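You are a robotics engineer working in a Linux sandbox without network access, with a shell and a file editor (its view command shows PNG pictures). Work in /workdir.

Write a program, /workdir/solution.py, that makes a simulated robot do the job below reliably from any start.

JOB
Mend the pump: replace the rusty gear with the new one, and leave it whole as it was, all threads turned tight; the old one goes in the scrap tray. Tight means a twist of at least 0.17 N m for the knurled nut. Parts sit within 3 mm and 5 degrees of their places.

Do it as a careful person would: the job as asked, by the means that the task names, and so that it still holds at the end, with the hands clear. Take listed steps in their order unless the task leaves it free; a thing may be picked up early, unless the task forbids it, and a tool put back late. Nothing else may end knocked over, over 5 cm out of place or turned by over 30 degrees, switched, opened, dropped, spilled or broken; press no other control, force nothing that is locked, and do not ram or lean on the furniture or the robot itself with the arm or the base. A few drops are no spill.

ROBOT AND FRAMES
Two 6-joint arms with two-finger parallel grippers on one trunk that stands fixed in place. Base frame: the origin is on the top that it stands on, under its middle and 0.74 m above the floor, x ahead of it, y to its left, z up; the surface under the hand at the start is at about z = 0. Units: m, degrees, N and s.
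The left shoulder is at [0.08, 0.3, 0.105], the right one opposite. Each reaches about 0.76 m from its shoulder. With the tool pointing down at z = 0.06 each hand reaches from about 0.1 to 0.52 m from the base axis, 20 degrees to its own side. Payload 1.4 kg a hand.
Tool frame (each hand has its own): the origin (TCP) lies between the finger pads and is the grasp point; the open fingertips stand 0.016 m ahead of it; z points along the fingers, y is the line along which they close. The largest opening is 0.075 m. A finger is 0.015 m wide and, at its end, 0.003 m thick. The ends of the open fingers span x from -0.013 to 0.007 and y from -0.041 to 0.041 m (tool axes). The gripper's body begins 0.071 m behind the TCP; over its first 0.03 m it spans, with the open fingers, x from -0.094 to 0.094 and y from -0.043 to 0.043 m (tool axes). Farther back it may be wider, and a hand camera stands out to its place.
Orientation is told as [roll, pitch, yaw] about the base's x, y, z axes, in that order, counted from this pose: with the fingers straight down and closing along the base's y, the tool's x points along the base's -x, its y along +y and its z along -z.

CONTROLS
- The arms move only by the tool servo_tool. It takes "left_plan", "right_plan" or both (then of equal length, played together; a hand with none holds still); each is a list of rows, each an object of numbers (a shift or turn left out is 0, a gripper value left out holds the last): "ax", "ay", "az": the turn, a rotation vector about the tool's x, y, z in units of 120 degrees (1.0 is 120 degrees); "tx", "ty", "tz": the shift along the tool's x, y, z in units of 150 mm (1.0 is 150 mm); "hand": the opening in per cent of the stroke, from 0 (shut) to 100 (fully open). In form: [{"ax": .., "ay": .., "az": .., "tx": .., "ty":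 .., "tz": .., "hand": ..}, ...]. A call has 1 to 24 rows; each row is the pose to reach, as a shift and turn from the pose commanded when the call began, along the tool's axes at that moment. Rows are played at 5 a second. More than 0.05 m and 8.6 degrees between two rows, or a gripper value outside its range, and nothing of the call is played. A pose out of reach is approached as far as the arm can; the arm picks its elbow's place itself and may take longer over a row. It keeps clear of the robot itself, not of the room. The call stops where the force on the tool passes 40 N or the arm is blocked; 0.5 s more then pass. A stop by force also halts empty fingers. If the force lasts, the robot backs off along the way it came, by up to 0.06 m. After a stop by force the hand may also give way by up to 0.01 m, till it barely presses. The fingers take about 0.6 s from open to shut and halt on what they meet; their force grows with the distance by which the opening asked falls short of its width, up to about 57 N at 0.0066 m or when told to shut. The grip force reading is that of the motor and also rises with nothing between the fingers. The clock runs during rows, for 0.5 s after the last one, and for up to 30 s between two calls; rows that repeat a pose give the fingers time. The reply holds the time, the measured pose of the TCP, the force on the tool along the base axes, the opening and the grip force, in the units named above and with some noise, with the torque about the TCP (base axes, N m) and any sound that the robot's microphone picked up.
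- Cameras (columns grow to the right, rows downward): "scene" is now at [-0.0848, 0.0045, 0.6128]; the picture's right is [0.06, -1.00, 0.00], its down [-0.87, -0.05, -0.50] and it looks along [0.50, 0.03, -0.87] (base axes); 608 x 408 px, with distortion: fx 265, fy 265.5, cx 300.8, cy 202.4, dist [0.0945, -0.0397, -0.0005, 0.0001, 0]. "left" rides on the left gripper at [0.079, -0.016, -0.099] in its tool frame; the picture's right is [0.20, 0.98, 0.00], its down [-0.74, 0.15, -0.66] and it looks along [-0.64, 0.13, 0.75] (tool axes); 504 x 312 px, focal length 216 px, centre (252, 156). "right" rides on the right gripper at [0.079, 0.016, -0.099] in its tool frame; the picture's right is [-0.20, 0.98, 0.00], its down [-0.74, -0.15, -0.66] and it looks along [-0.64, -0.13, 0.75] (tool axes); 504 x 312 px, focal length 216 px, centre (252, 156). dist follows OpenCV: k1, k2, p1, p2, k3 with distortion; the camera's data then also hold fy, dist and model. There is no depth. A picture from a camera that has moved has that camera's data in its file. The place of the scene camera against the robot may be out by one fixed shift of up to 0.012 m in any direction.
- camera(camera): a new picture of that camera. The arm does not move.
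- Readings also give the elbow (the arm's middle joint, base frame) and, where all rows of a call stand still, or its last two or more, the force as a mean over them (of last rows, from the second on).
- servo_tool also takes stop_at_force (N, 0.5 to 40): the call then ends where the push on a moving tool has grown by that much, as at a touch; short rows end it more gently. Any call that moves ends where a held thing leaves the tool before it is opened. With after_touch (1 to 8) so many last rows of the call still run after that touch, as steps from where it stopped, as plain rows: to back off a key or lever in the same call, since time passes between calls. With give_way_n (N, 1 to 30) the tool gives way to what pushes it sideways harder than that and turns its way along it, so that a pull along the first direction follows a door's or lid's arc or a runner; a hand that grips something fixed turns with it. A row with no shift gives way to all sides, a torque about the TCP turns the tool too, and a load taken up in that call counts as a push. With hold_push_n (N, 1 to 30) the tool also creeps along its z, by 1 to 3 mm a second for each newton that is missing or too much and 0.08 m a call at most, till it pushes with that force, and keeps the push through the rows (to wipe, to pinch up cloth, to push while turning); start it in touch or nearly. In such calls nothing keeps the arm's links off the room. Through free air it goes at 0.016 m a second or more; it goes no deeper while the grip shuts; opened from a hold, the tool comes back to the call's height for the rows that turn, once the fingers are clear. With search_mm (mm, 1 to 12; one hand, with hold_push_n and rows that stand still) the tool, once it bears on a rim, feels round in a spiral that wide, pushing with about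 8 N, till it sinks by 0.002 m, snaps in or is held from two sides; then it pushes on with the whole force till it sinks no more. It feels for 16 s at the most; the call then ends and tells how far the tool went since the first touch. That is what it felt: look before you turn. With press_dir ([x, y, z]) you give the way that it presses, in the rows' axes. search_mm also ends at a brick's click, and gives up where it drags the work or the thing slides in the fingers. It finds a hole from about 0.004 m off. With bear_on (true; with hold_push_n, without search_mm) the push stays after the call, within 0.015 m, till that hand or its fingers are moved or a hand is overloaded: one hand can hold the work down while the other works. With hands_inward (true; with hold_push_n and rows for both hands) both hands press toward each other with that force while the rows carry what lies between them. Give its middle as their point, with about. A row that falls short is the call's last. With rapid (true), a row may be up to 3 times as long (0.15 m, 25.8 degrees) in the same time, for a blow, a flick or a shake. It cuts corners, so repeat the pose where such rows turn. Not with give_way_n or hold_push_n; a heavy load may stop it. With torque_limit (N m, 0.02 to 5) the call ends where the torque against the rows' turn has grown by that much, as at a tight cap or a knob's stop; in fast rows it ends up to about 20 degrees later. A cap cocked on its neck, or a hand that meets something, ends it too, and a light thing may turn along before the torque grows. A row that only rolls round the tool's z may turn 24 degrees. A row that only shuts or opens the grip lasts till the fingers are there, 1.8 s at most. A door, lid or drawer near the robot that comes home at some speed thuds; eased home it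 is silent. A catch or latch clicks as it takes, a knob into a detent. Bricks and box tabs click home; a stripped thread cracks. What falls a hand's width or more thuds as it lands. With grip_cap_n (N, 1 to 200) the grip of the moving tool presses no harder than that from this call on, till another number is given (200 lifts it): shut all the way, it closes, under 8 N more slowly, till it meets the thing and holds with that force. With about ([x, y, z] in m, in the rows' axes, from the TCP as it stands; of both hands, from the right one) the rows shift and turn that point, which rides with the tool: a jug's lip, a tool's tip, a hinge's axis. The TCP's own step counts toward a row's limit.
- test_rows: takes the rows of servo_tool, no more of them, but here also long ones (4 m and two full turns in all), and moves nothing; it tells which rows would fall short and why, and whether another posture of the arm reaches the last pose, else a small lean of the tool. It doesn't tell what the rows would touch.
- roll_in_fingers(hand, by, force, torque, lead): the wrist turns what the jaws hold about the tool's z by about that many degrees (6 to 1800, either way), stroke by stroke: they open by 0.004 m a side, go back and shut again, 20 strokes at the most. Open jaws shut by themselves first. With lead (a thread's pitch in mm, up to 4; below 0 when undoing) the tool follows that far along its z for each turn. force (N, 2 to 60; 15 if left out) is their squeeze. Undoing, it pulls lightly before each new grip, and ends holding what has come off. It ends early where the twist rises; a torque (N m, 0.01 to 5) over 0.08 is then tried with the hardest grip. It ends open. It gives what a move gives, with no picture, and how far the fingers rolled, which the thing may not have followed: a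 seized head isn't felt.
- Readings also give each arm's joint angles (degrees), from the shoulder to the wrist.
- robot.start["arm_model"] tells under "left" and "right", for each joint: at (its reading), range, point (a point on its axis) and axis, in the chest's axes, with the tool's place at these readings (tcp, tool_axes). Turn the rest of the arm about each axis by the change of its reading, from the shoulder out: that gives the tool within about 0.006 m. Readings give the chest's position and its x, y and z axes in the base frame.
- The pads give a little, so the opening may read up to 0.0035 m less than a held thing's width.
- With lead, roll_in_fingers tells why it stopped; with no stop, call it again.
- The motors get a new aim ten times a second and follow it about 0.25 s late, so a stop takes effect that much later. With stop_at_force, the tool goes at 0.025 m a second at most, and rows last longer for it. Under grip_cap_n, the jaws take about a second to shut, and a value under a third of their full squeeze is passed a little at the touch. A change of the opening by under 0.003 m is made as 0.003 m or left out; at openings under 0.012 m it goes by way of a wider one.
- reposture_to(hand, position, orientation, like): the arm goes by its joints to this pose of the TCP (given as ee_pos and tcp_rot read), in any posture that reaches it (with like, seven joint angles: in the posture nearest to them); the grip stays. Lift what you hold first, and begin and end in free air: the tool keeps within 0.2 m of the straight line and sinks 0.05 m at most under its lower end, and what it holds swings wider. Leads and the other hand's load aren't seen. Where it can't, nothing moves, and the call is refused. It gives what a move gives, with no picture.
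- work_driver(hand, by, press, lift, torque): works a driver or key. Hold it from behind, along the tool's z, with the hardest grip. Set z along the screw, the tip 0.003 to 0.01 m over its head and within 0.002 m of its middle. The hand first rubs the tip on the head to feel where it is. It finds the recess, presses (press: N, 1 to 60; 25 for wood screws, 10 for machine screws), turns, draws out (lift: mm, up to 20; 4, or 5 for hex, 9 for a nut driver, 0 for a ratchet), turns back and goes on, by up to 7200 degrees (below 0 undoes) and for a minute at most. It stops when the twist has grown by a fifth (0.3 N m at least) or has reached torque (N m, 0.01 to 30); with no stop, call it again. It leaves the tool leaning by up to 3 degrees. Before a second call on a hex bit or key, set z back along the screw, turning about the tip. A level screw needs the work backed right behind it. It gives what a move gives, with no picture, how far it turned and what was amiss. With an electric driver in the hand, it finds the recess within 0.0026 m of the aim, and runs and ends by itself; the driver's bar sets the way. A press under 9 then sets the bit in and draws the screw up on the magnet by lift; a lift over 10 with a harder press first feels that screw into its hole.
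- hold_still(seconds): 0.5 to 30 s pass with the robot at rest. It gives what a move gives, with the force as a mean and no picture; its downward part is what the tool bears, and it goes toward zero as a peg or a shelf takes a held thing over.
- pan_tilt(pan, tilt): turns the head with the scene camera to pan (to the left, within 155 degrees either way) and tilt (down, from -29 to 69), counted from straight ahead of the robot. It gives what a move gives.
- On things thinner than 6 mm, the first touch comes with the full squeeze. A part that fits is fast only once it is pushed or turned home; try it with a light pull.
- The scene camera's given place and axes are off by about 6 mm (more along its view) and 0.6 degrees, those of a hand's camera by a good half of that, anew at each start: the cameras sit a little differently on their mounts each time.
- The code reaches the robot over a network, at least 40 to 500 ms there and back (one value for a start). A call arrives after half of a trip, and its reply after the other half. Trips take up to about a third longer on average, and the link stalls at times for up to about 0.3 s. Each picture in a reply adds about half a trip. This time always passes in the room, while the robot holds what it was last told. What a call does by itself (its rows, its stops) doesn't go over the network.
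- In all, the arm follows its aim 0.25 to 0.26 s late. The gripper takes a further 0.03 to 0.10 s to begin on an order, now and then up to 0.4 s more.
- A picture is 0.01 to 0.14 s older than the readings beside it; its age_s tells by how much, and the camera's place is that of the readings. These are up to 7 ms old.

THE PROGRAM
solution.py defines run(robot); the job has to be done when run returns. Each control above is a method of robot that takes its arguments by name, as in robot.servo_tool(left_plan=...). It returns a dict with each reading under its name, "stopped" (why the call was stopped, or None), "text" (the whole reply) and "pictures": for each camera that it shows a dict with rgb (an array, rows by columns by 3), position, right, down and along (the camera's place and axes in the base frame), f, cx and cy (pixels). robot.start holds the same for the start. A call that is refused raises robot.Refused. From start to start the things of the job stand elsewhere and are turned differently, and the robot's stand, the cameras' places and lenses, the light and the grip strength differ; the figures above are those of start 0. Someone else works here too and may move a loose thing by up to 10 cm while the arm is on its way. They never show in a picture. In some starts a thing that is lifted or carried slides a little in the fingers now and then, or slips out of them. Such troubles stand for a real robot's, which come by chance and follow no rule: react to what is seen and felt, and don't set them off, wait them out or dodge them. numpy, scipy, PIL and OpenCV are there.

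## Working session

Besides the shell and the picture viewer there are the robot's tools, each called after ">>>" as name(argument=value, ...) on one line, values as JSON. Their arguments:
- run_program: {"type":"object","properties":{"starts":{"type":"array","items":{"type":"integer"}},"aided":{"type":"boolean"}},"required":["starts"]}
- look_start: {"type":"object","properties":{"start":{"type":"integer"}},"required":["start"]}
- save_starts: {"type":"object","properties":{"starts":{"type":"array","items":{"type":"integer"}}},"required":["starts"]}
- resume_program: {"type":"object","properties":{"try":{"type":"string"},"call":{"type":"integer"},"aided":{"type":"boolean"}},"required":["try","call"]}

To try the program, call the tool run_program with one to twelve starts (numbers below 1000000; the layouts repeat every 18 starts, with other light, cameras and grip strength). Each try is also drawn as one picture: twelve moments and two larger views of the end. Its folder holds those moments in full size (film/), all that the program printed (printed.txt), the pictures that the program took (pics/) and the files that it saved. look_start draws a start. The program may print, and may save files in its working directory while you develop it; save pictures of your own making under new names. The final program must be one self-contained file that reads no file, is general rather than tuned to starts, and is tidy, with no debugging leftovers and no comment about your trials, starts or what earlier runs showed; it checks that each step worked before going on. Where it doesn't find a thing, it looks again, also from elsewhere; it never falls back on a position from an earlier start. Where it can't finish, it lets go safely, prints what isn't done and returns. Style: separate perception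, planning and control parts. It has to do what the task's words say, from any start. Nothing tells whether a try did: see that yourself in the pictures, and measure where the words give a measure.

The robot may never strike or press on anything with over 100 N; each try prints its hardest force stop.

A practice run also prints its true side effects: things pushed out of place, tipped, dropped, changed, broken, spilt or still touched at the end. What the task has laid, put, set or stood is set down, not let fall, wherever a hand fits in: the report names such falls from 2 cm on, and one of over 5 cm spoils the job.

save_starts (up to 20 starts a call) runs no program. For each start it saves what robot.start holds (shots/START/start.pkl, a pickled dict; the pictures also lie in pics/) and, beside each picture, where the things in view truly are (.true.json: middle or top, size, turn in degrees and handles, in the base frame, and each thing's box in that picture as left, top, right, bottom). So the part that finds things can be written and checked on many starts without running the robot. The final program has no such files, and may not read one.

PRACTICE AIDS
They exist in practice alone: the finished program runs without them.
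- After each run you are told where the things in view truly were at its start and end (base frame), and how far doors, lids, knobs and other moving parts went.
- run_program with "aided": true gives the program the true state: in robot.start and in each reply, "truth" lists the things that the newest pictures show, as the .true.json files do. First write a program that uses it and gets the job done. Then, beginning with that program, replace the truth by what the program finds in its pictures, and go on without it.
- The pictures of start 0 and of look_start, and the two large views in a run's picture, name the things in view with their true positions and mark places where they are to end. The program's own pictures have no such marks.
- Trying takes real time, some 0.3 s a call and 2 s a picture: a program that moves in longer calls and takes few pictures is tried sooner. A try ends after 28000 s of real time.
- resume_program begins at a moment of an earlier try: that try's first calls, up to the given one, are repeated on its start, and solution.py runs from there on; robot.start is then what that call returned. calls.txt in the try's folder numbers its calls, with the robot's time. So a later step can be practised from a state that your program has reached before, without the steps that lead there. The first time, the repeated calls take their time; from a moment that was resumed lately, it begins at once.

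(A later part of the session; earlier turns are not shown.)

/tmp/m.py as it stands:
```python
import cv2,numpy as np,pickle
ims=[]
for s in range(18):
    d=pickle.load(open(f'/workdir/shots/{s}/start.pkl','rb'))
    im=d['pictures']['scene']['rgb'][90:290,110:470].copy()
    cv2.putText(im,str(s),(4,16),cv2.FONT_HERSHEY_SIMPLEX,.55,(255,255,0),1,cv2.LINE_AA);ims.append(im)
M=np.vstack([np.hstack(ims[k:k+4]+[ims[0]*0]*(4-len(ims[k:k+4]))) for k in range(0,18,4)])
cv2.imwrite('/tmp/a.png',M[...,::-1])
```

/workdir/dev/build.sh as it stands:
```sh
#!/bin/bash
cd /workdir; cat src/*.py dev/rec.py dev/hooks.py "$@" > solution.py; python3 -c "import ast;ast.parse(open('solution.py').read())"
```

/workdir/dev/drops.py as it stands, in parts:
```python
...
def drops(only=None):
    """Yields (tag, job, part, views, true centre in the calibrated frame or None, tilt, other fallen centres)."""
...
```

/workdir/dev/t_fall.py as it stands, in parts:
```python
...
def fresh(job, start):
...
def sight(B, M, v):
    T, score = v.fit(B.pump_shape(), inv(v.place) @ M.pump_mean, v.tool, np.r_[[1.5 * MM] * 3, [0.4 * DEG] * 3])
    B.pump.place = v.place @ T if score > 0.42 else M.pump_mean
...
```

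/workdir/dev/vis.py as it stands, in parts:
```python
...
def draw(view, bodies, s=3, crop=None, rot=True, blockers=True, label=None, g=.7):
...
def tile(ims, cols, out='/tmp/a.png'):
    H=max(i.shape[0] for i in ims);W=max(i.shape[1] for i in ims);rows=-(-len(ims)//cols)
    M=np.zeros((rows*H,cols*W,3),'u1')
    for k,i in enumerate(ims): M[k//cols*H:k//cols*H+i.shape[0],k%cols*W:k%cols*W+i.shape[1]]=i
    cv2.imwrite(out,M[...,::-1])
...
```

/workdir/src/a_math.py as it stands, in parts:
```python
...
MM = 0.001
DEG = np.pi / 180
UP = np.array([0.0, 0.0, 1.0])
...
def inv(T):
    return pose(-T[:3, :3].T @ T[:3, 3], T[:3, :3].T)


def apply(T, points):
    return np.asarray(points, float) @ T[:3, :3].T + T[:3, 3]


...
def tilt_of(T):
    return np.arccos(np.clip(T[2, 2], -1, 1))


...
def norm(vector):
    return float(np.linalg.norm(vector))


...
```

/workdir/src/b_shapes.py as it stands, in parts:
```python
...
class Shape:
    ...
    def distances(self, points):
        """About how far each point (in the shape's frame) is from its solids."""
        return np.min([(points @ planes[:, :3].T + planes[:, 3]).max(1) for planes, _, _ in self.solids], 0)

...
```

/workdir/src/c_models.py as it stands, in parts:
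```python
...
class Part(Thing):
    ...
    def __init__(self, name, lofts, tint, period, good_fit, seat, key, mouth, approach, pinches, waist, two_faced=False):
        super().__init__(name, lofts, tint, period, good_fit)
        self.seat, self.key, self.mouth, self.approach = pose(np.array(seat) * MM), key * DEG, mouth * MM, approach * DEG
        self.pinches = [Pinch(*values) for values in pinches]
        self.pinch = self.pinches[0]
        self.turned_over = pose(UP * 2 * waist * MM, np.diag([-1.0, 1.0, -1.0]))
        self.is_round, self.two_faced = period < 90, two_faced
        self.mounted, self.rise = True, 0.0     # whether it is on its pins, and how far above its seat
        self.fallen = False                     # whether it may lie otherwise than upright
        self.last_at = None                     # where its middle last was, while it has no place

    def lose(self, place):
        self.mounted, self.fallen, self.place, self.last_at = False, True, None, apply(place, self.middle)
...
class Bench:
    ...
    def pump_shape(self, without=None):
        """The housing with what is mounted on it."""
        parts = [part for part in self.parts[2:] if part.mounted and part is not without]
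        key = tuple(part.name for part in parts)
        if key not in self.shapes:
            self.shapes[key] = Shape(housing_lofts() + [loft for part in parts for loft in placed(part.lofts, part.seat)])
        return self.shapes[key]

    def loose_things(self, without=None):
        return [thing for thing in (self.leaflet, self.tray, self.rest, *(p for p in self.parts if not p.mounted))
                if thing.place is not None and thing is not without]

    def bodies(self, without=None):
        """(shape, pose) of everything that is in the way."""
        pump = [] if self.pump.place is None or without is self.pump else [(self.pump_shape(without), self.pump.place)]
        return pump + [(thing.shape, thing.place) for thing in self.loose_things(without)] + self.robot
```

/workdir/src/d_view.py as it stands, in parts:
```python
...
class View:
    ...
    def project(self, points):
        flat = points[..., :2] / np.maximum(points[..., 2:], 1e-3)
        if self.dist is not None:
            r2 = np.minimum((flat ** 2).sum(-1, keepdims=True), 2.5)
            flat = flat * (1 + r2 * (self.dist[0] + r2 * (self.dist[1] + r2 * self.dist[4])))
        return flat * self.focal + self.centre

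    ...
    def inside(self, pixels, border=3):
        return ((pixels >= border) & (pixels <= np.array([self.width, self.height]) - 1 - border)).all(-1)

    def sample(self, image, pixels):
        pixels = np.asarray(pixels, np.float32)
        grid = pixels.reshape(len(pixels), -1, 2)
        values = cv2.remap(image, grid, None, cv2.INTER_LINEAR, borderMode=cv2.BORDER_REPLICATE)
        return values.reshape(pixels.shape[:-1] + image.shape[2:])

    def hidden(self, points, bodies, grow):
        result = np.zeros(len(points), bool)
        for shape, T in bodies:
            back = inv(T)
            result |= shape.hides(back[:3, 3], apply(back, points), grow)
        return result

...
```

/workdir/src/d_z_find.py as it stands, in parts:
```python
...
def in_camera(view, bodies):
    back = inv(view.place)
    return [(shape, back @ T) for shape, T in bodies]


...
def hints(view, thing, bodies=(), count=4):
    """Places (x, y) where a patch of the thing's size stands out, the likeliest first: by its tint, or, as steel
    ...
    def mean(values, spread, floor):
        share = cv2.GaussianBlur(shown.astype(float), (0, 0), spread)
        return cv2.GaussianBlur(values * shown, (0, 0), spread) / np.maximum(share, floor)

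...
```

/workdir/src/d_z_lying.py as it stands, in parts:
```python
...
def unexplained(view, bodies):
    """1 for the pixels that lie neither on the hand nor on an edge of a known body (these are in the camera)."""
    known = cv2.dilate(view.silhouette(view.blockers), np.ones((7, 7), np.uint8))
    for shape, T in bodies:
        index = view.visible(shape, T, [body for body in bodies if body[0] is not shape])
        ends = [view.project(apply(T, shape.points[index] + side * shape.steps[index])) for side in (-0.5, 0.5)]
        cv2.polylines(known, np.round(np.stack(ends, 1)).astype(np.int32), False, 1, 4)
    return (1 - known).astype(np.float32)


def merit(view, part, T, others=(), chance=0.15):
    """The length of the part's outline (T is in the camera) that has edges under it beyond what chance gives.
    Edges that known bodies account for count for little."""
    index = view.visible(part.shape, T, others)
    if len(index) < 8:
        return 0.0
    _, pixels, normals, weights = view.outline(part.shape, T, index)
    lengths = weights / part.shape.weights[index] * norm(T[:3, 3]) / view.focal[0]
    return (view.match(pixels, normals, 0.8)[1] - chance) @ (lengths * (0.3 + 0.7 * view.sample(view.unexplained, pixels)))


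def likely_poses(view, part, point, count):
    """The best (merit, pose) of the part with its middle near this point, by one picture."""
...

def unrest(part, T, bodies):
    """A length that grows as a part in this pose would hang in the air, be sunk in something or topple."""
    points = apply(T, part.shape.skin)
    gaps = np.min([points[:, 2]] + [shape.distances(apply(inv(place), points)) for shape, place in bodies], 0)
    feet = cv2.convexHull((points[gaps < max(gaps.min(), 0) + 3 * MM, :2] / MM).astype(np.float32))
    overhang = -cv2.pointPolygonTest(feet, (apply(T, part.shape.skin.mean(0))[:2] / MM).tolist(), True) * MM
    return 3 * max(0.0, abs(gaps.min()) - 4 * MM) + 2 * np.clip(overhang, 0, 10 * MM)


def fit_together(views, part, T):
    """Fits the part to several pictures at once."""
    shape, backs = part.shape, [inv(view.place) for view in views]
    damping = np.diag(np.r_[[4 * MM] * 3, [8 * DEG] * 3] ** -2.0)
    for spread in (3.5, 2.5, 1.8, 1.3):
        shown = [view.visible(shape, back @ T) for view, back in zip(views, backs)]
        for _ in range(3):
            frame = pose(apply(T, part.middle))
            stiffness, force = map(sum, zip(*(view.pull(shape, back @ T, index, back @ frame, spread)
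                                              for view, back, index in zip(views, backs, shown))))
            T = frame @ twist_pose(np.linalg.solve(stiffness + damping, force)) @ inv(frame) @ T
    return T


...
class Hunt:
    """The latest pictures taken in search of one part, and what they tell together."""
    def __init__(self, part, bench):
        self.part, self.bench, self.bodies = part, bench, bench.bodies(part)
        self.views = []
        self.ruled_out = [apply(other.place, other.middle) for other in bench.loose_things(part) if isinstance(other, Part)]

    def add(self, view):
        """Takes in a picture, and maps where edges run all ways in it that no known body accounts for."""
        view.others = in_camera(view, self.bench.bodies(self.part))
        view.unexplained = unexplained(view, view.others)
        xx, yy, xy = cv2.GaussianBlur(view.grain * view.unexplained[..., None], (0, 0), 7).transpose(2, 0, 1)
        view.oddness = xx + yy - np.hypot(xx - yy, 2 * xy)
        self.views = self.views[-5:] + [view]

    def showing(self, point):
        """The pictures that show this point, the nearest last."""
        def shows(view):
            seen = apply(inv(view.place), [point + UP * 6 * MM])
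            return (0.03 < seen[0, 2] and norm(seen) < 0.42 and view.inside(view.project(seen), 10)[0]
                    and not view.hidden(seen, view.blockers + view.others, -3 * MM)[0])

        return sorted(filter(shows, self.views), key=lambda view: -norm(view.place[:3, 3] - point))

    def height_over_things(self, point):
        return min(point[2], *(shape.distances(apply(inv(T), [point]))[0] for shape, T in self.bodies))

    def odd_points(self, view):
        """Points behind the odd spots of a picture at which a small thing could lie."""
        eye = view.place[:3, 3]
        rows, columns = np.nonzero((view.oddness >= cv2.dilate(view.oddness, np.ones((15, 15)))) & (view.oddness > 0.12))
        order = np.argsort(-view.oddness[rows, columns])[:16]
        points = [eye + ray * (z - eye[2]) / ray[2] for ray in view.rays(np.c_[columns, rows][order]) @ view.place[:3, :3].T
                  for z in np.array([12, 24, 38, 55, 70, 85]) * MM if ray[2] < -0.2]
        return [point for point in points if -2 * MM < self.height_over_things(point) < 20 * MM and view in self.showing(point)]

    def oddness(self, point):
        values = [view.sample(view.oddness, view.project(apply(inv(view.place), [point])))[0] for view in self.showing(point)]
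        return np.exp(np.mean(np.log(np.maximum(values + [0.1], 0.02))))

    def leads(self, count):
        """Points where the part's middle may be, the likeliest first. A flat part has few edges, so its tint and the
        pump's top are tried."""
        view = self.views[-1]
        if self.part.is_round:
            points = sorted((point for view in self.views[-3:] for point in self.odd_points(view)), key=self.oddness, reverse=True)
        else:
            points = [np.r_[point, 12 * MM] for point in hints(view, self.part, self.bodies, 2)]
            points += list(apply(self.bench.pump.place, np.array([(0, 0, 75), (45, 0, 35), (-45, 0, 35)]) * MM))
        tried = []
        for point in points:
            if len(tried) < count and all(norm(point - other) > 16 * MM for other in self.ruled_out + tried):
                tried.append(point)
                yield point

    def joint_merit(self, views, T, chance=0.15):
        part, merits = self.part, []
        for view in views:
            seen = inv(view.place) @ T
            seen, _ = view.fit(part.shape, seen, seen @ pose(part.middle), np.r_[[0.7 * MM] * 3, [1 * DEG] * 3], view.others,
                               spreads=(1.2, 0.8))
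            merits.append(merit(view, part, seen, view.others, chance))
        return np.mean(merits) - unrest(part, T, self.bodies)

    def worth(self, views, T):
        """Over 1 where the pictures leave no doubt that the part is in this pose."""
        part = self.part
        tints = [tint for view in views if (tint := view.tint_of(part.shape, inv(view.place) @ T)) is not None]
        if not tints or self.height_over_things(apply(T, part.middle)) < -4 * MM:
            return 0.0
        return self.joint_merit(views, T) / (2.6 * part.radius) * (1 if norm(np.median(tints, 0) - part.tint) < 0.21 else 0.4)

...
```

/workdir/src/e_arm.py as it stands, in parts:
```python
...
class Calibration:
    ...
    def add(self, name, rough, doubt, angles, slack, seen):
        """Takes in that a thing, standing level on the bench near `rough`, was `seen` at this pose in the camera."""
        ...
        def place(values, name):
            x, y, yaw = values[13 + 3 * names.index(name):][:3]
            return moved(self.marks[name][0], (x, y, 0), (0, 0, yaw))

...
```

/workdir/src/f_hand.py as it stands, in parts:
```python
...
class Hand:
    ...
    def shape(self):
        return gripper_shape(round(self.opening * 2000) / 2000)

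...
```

View /tmp/a.png

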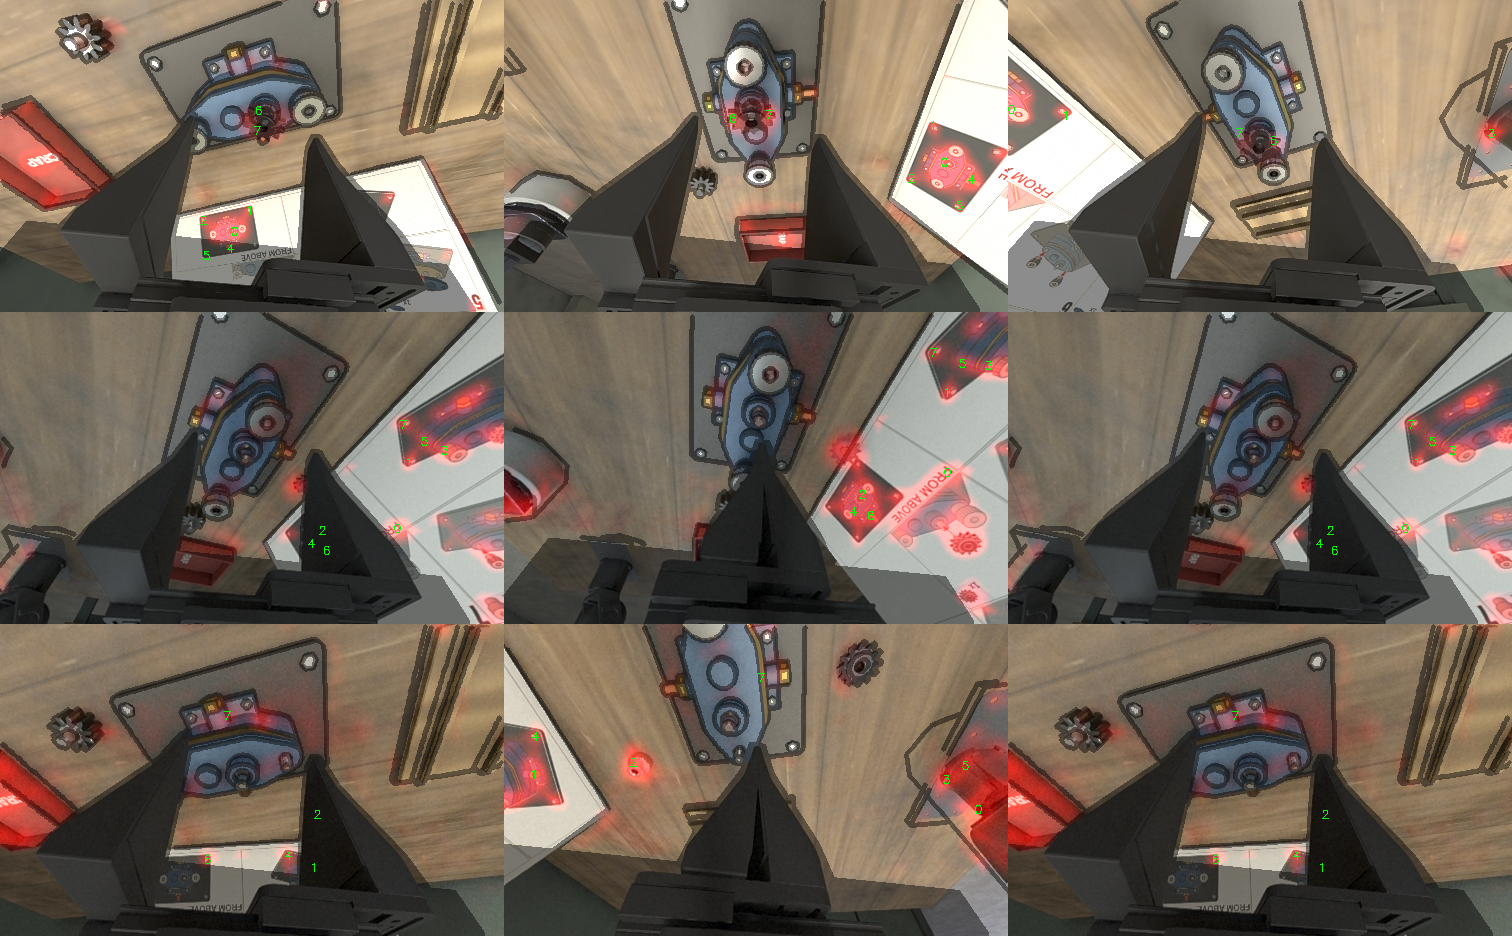

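```bash
cd /workdir && python3 - <<'E'
s=open('src/c_models.py').read()
a=s.index('    def loose_things(')
s=s[:a]+'''    def loose_things(self, without=None):
        return [thing for thing in (self.tray, self.rest, *(part for part in self.parts if not part.mounted))
                if thing.place is not None and thing is not without]

    def loose_parts(self, without=None):
        return [thing for thing in self.loose_things(without) if thing in self.parts]

    def supports(self, without=None):
        """(shape, pose) of everything on which a part could lie."""
        pump = [] if self.pump.place is None or without is self.pump else [(self.pump_shape(without), self.pump.place)]
        return pump + [(thing.shape, thing.place) for thing in self.loose_things(without)]

    def walls(self):
        return self.robot + ([] if self.leaflet.place is None else [(self.leaflet.shape, self.leaflet.place)])

    def bodies(self, without=None):
        """(shape, pose) of everything that is in the way."""
        return self.supports(without) + self.walls()

    def in_tray(self, part):
        if part.place is None or self.tray.place is None:
            return False
        middle = apply(inv(self.tray.place) @ part.place, part.middle)
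        return bool((np.abs(middle) < (*(self.tray.half - 10 * MM), self.tray.height)).all())
'''
s=s.replace("""        self.last_at = None                     # where its middle last was, while it has no place
""","""        self.last_at = None                     # where its middle last was, while it has no place
        self.misses = []                        # where the fingers did not find it
""")
open('src/c_models.py','w').write(s)

s=open('src/d_z_lying.py').read()
s=s.replace('''beyond what chance gives.
    Edges that known bodies account for count for little."""''','''beyond what chance gives."""''')
s=s.replace("@ (lengths * (0.3 + 0.7 * view.sample(view.unexplained, pixels)))","@ lengths")
a=s.index('def unrest'); b=s.index('def fit_together')
s=s[:a]+'''def gaps(points, bodies):
    """How far each point is from the bench and these bodies."""
    return np.min([points[:, 2]] + [shape.distances(apply(inv(place), points)) for shape, place in bodies], 0)


def unrest(part, T, supports, walls):
    """A length that grows as a part in this pose would hang in the air, be sunk in something or topple."""
    points = apply(T, part.shape.skin)
    below = gaps(points, supports)
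    around = np.minimum(below, gaps(points, walls))
    feet = cv2.convexHull((points[around < max(around.min(), 0) + 3 * MM, :2] / MM).astype(np.float32))
    overhang = -cv2.pointPolygonTest(feet, (points.mean(0)[:2] / MM).tolist(), True) * MM
    return 3 * max(0.0, max(below.min(), -around.min()) - 4.5 * MM) + np.clip(overhang, 0, 10 * MM)


'''+s[b:]
s=s.replace('''        self.part, self.bench, self.bodies = part, bench, bench.bodies(part)
        self.views = []
        self.ruled_out = [apply(other.place, other.middle) for other in bench.loose_things(part) if isinstance(other, Part)]
''','''        self.part, self.bench, self.supports, self.walls = part, bench, bench.supports(part), bench.walls()
        self.views = []
        self.ruled_out = [apply(other.place, other.middle) for other in bench.loose_parts(part)]
        self.ruled_out += [first for first, second in itertools.combinations(part.misses, 2) if norm(first - second) < 8 * MM]
''')
s=s.replace('''        view.unexplained = unexplained(view, view.others)
        xx, yy, xy = cv2.GaussianBlur(view.grain * view.unexplained[..., None], (0, 0), 7).transpose(2, 0, 1)
''','''        xx, yy, xy = cv2.GaussianBlur(view.grain * unexplained(view, view.others)[..., None], (0, 0), 7).transpose(2, 0, 1)
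''').replace("    return (1 - known).astype(np.float32)","    return 1 - known")
s=s.replace('''    def height_over_things(self, point):
        return min(point[2], *(shape.distances(apply(inv(T), [point]))[0] for shape, T in self.bodies))

''','''    def has_room(self, point):
        """Whether the part's middle can be at this point."""
        return (-5 * MM < gaps(point[None], self.supports)[0] < self.part.radius + 4 * MM and gaps(point[None], self.walls)[0] > 0
                and all(norm(point - other) > 16 * MM for other in self.ruled_out))

''')
s=s.replace("        order = np.argsort(-view.oddness[rows, columns])[:16]\n","").replace("np.c_[columns, rows][order]","np.c_[columns, rows]")
s=s.replace("if -2 * MM < self.height_over_things(point) < 20 * MM and view in self.showing(point)]","if self.has_room(point) and self.shows(view, point)]")
s=s.replace('''    def showing(self, point):
        """The pictures that show this point, the nearest last."""
        def shows(view):
            seen = apply(inv(view.place), [point + UP * 6 * MM])
            return (0.03 < seen[0, 2] and norm(seen) < 0.42 and view.inside(view.project(seen), 10)[0]
                    and not view.hidden(seen, view.blockers + view.others, -3 * MM)[0])

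        return sorted(filter(shows, self.views), key=lambda view: -norm(view.place[:3, 3] - point))
''','''    @staticmethod
    def shows(view, point):
        seen = apply(inv(view.place), [point + UP * 6 * MM])
        return (0.03 < seen[0, 2] and norm(seen) < 0.42 and view.inside(view.project(seen), 10)[0]
                and not view.hidden(seen, view.blockers + view.others, -3 * MM)[0])

    def showing(self, point):
        """The pictures that show this point, the nearest last."""
        return sorted((view for view in self.views if self.shows(view, point)), key=lambda view: -norm(view.place[:3, 3] - point))
''')
s=s.replace("hints(view, self.part, self.bodies, 2)","hints(view, self.part, self.supports + self.walls, 2)")
s=s.replace('''        tried = []
        for point in points:
            if len(tried) < count and all(norm(point - other) > 16 * MM for other in self.ruled_out + tried):
                tried.append(point)
                yield point
''','''        chosen = []
        for point in points:
            if all(norm(point - other) > 20 * MM for other in self.ruled_out + chosen):
                chosen.append(point)
        return chosen[:count]
''')
s=s.replace("unrest(part, T, self.bodies)","unrest(part, T, self.supports, self.walls)")
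s=s.replace("if not tints or self.height_over_things(apply(T, part.middle)) < -4 * MM:","if not tints or not self.has_room(apply(T, part.middle)):")
s=s.replace("for view in self.views[-3:] for point in self.odd_points(view)), key=self.oddness, reverse=True)","for view in self.views[-3:] for point in self.odd_points(view)),\n                            key=self.oddness, reverse=True)")
open('src/d_z_lying.py','w').write(s)
E
dev/build.sh dev/m.py; OMP_NUM_THREADS=1 python3 dev/t_fall.py
```

```text
027s21:sprocket     t 18  T4:1.22 F4:0.57 T4:1.23 F3:0.26 => 0.33 t86 e24 7s
025s6:sprocket      t153  F2:-0.17 F2:0.00 F1:0.37 F2:0.23 => 0.18 t58 e12 5s
025s10:first nut    t180  T1:2.78 F1:0.43 F1:0.45 F1:0.78[  -5 -246   18] => 2.82 t176 e5 3s
```

```bash
cd /workdir && cat > /tmp/h2.py <<'E'
exec(open('/workdir/dev/t_fall.py').read())
ims=[]
for tag, job, part, views, centre, tilt, others in drops(['sprocket']):
    B = fresh(job, int(tag.split(':')[0][4:])); part = [p for p in B.parts if p.name == part.name][0]
    h = Hunt(part, B)
    for v in views: sight(B, job.mechanic, v); h.add(v)
    p=centre + np.array([4, -4, 4]) * MM
    print(tag, [v.call for v in h.views], [v.call for v in h.showing(p)], h.has_room(centre), gaps(centre[None],h.walls))
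    for v in h.showing(p)[-3:]:
        L=likely_poses(v,part,p,7); print([(round(m/MM),round(tilt_of(T)/DEG),round(norm(apply(T,part.middle)-centre)/MM)) for m,T in L])
        c = v.project(apply(inv(v.place), centre[None]))[0]
        ims.append(cv2.resize(draw(v,in_camera(v,[(part.shape,L[0][1])]),s=4,rot=False)[max(0,int(c[1]*4)-190):int(c[1]*4)+190,max(0,int(c[0]*4)-190):int(c[0]*4)+190],(380,380)))
tile(ims,3)
E
OMP_NUM_THREADS=1 python3 /tmp/h2.py
```

```text
027s21:sprocket [24, 26, 28, 30, 32, 34] [32, 34, 26, 30, 28, 24] True [0.086]
[(64, 17, 1), (63, 65, 25), (63, 65, 25), (63, 65, 25), (31, 58, 24), (31, 58, 24), (22, 70, 24)]
[(40, 95, 22), (36, 69, 25), (35, 69, 25), (34, 82, 25), (34, 60, 11), (33, 79, 23), (33, 82, 25)]
[(56, 62, 23), (56, 62, 23), (56, 62, 23), (27, 61, 10), (27, 71, 16), (26, 71, 16), (23, 61, 10)]
025s6:sprocket [25, 28] [28, 25] True [0.01]
[(14, 40, 4), (13, 40, 4), (12, 40, 4), (9, 38, 17), (9, 38, 17), (8, 37, 17), (7, 55, 16)]
[(70, 52, 23), (29, 55, 23), (29, 55, 23), (29, 55, 23), (27, 63, 24), (27, 63, 24), (27, 52, 23)]
```

View /tmp/a.png

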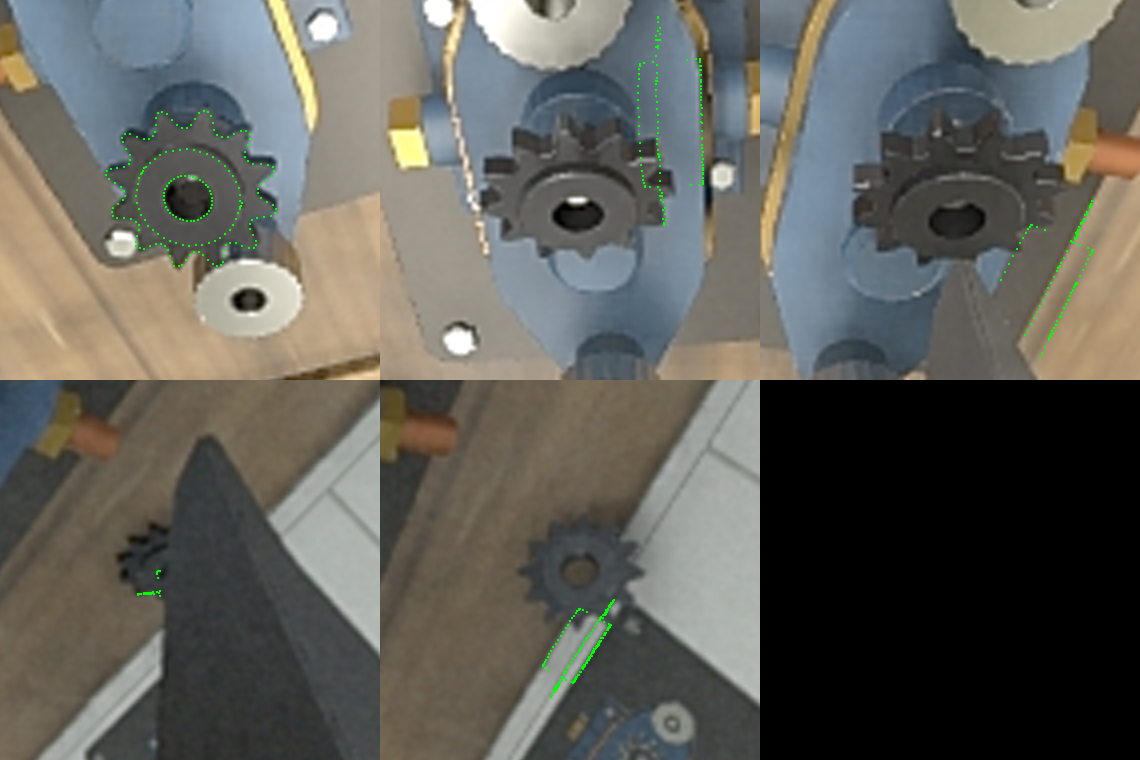

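```bash
cd /workdir && ls -la . src dev && wc -l src/*
```

```text
.:
total 160
drwxr-xr-x  9 agent agent   4096 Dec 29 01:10 .
drwxr-xr-x 22 root  root    4096 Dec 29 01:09 ..
drwxr-xr-x  2 agent agent   4096 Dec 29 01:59 dev
drwxr-xr-x  2 agent agent   4096 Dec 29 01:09 pics
drwxr-xr-x 54 agent agent   4096 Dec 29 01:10 runs
drwxr-xr-x 56 agent agent   4096 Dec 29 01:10 shots
-rw-r--r--  1 agent agent 114744 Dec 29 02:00 solution.py
drwxr-xr-x  2 agent agent   4096 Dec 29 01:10 src
drwxr-xr-x  2 agent agent   4096 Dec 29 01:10 src_v1
drwxr-xr-x  3 agent agent   4096 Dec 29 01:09 start0

dev:
total 164
drwxr-xr-x 2 agent agent 4096 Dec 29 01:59 .
drwxr-xr-x 9 agent agent 4096 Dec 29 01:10 ..
-rw-r--r-- 1 agent agent 2247 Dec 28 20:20 arm0.py
-rw-r--r-- 1 agent agent 2855 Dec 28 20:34 ba.py
-rw-r--r-- 1 agent agent 2018 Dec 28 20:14 base.py
-rwxr-xr-x 1 agent agent  144 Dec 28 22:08 build.sh
-rw-r--r-- 1 agent agent  474 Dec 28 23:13 data.py
-rw-r--r-- 1 agent agent 2767 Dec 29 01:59 drops.py
-rw-r--r-- 1 agent agent 4025 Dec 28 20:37 exp1.py
-rw-r--r-- 1 agent agent 1808 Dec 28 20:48 exp2.py
-rw-r--r-- 1 agent agent 1616 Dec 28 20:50 exp3.py
-rw-r--r-- 1 agent agent  877 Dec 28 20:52 exp4.py
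-rw-r--r-- 1 agent agent 1035 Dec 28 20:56 exp5.py
-rw-r--r-- 1 agent agent 1336 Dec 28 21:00 exp6.py
-rw-r--r-- 1 agent agent 1248 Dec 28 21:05 exp7.py
-rw-r--r-- 1 agent agent 1814 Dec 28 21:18 exp8.py
-rw-r--r-- 1 agent agent 3180 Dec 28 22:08 fake.py
-rw-r--r-- 1 agent agent 4257 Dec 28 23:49 fall.py
-rw-r--r-- 1 agent agent 2426 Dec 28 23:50 fall2.py
-rw-r--r-- 1 agent agent 2649 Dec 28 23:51 fall3.py
-rw-r--r-- 1 agent agent 2028 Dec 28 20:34 fing.py
-rw-r--r-- 1 agent agent 2160 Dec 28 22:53 hooks.py
-rw-r--r-- 1 agent agent 5851 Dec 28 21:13 job0.py
-rw-r--r-- 1 agent agent 1740 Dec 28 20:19 kin.py
-rw-r--r-- 1 agent agent  864 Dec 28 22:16 ld.py
-rw-r--r-- 1 agent agent 3286 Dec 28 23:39 m.py
-rw-r--r-- 1 agent agent 1042 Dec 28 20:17 mont.py
-rw-r--r-- 1 agent agent 4644 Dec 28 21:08 partsba.py
-rw-r--r-- 1 agent agent 4368 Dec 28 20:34 pumpba.py
-rw-r--r-- 1 agent agent 2509 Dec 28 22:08 rec.py
-rw-r--r-- 1 agent agent  786 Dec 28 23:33 s.py
-rw-r--r-- 1 agent agent  977 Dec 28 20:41 show.py
-rw-r--r-- 1 agent agent 1675 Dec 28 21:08 stiff.py
-rw-r--r-- 1 agent agent 2166 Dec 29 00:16 t_fall.py
-rw-r--r-- 1 agent agent 2116 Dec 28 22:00 t_scene.py
-rw-r--r-- 1 agent agent  821 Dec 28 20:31 util.py
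-rw-r--r-- 1 agent agent 1482 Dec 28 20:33 vis.py

src:
total 136
drwxr-xr-x 2 agent agent  4096 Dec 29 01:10 .
drwxr-xr-x 9 agent agent  4096 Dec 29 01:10 ..
-rw-r--r-- 1 agent agent  2799 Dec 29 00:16 a_math.py
-rw-r--r-- 1 agent agent  7212 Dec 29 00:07 b_shapes.py
-rw-r--r-- 1 agent agent 13716 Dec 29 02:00 c_models.py
-rw-r--r-- 1 agent agent 12830 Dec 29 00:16 d_view.py
-rw-r--r-- 1 agent agent  8444 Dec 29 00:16 d_z_find.py
-rw-r--r-- 1 agent agent 10193 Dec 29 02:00 d_z_lying.py
-rw-r--r-- 1 agent agent  5943 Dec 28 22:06 e_arm.py
-rw-r--r-- 1 agent agent  9006 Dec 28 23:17 f_hand.py
-rw-r--r-- 1 agent agent 10483 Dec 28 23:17 g_plan.py
-rw-r--r-- 1 agent agent 24493 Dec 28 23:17 h_skills.py
-rw-r--r-- 1 agent agent  1670 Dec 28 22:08 i_job.py
   109 src/a_math.py
   147 src/b_shapes.py
   276 src/c_models.py
   231 src/d_view.py
   159 src/d_z_find.py
   184 src/d_z_lying.py
   129 src/e_arm.py
   189 src/f_hand.py
   182 src/g_plan.py
   481 src/h_skills.py
    37 src/i_job.py
  2124 total
```

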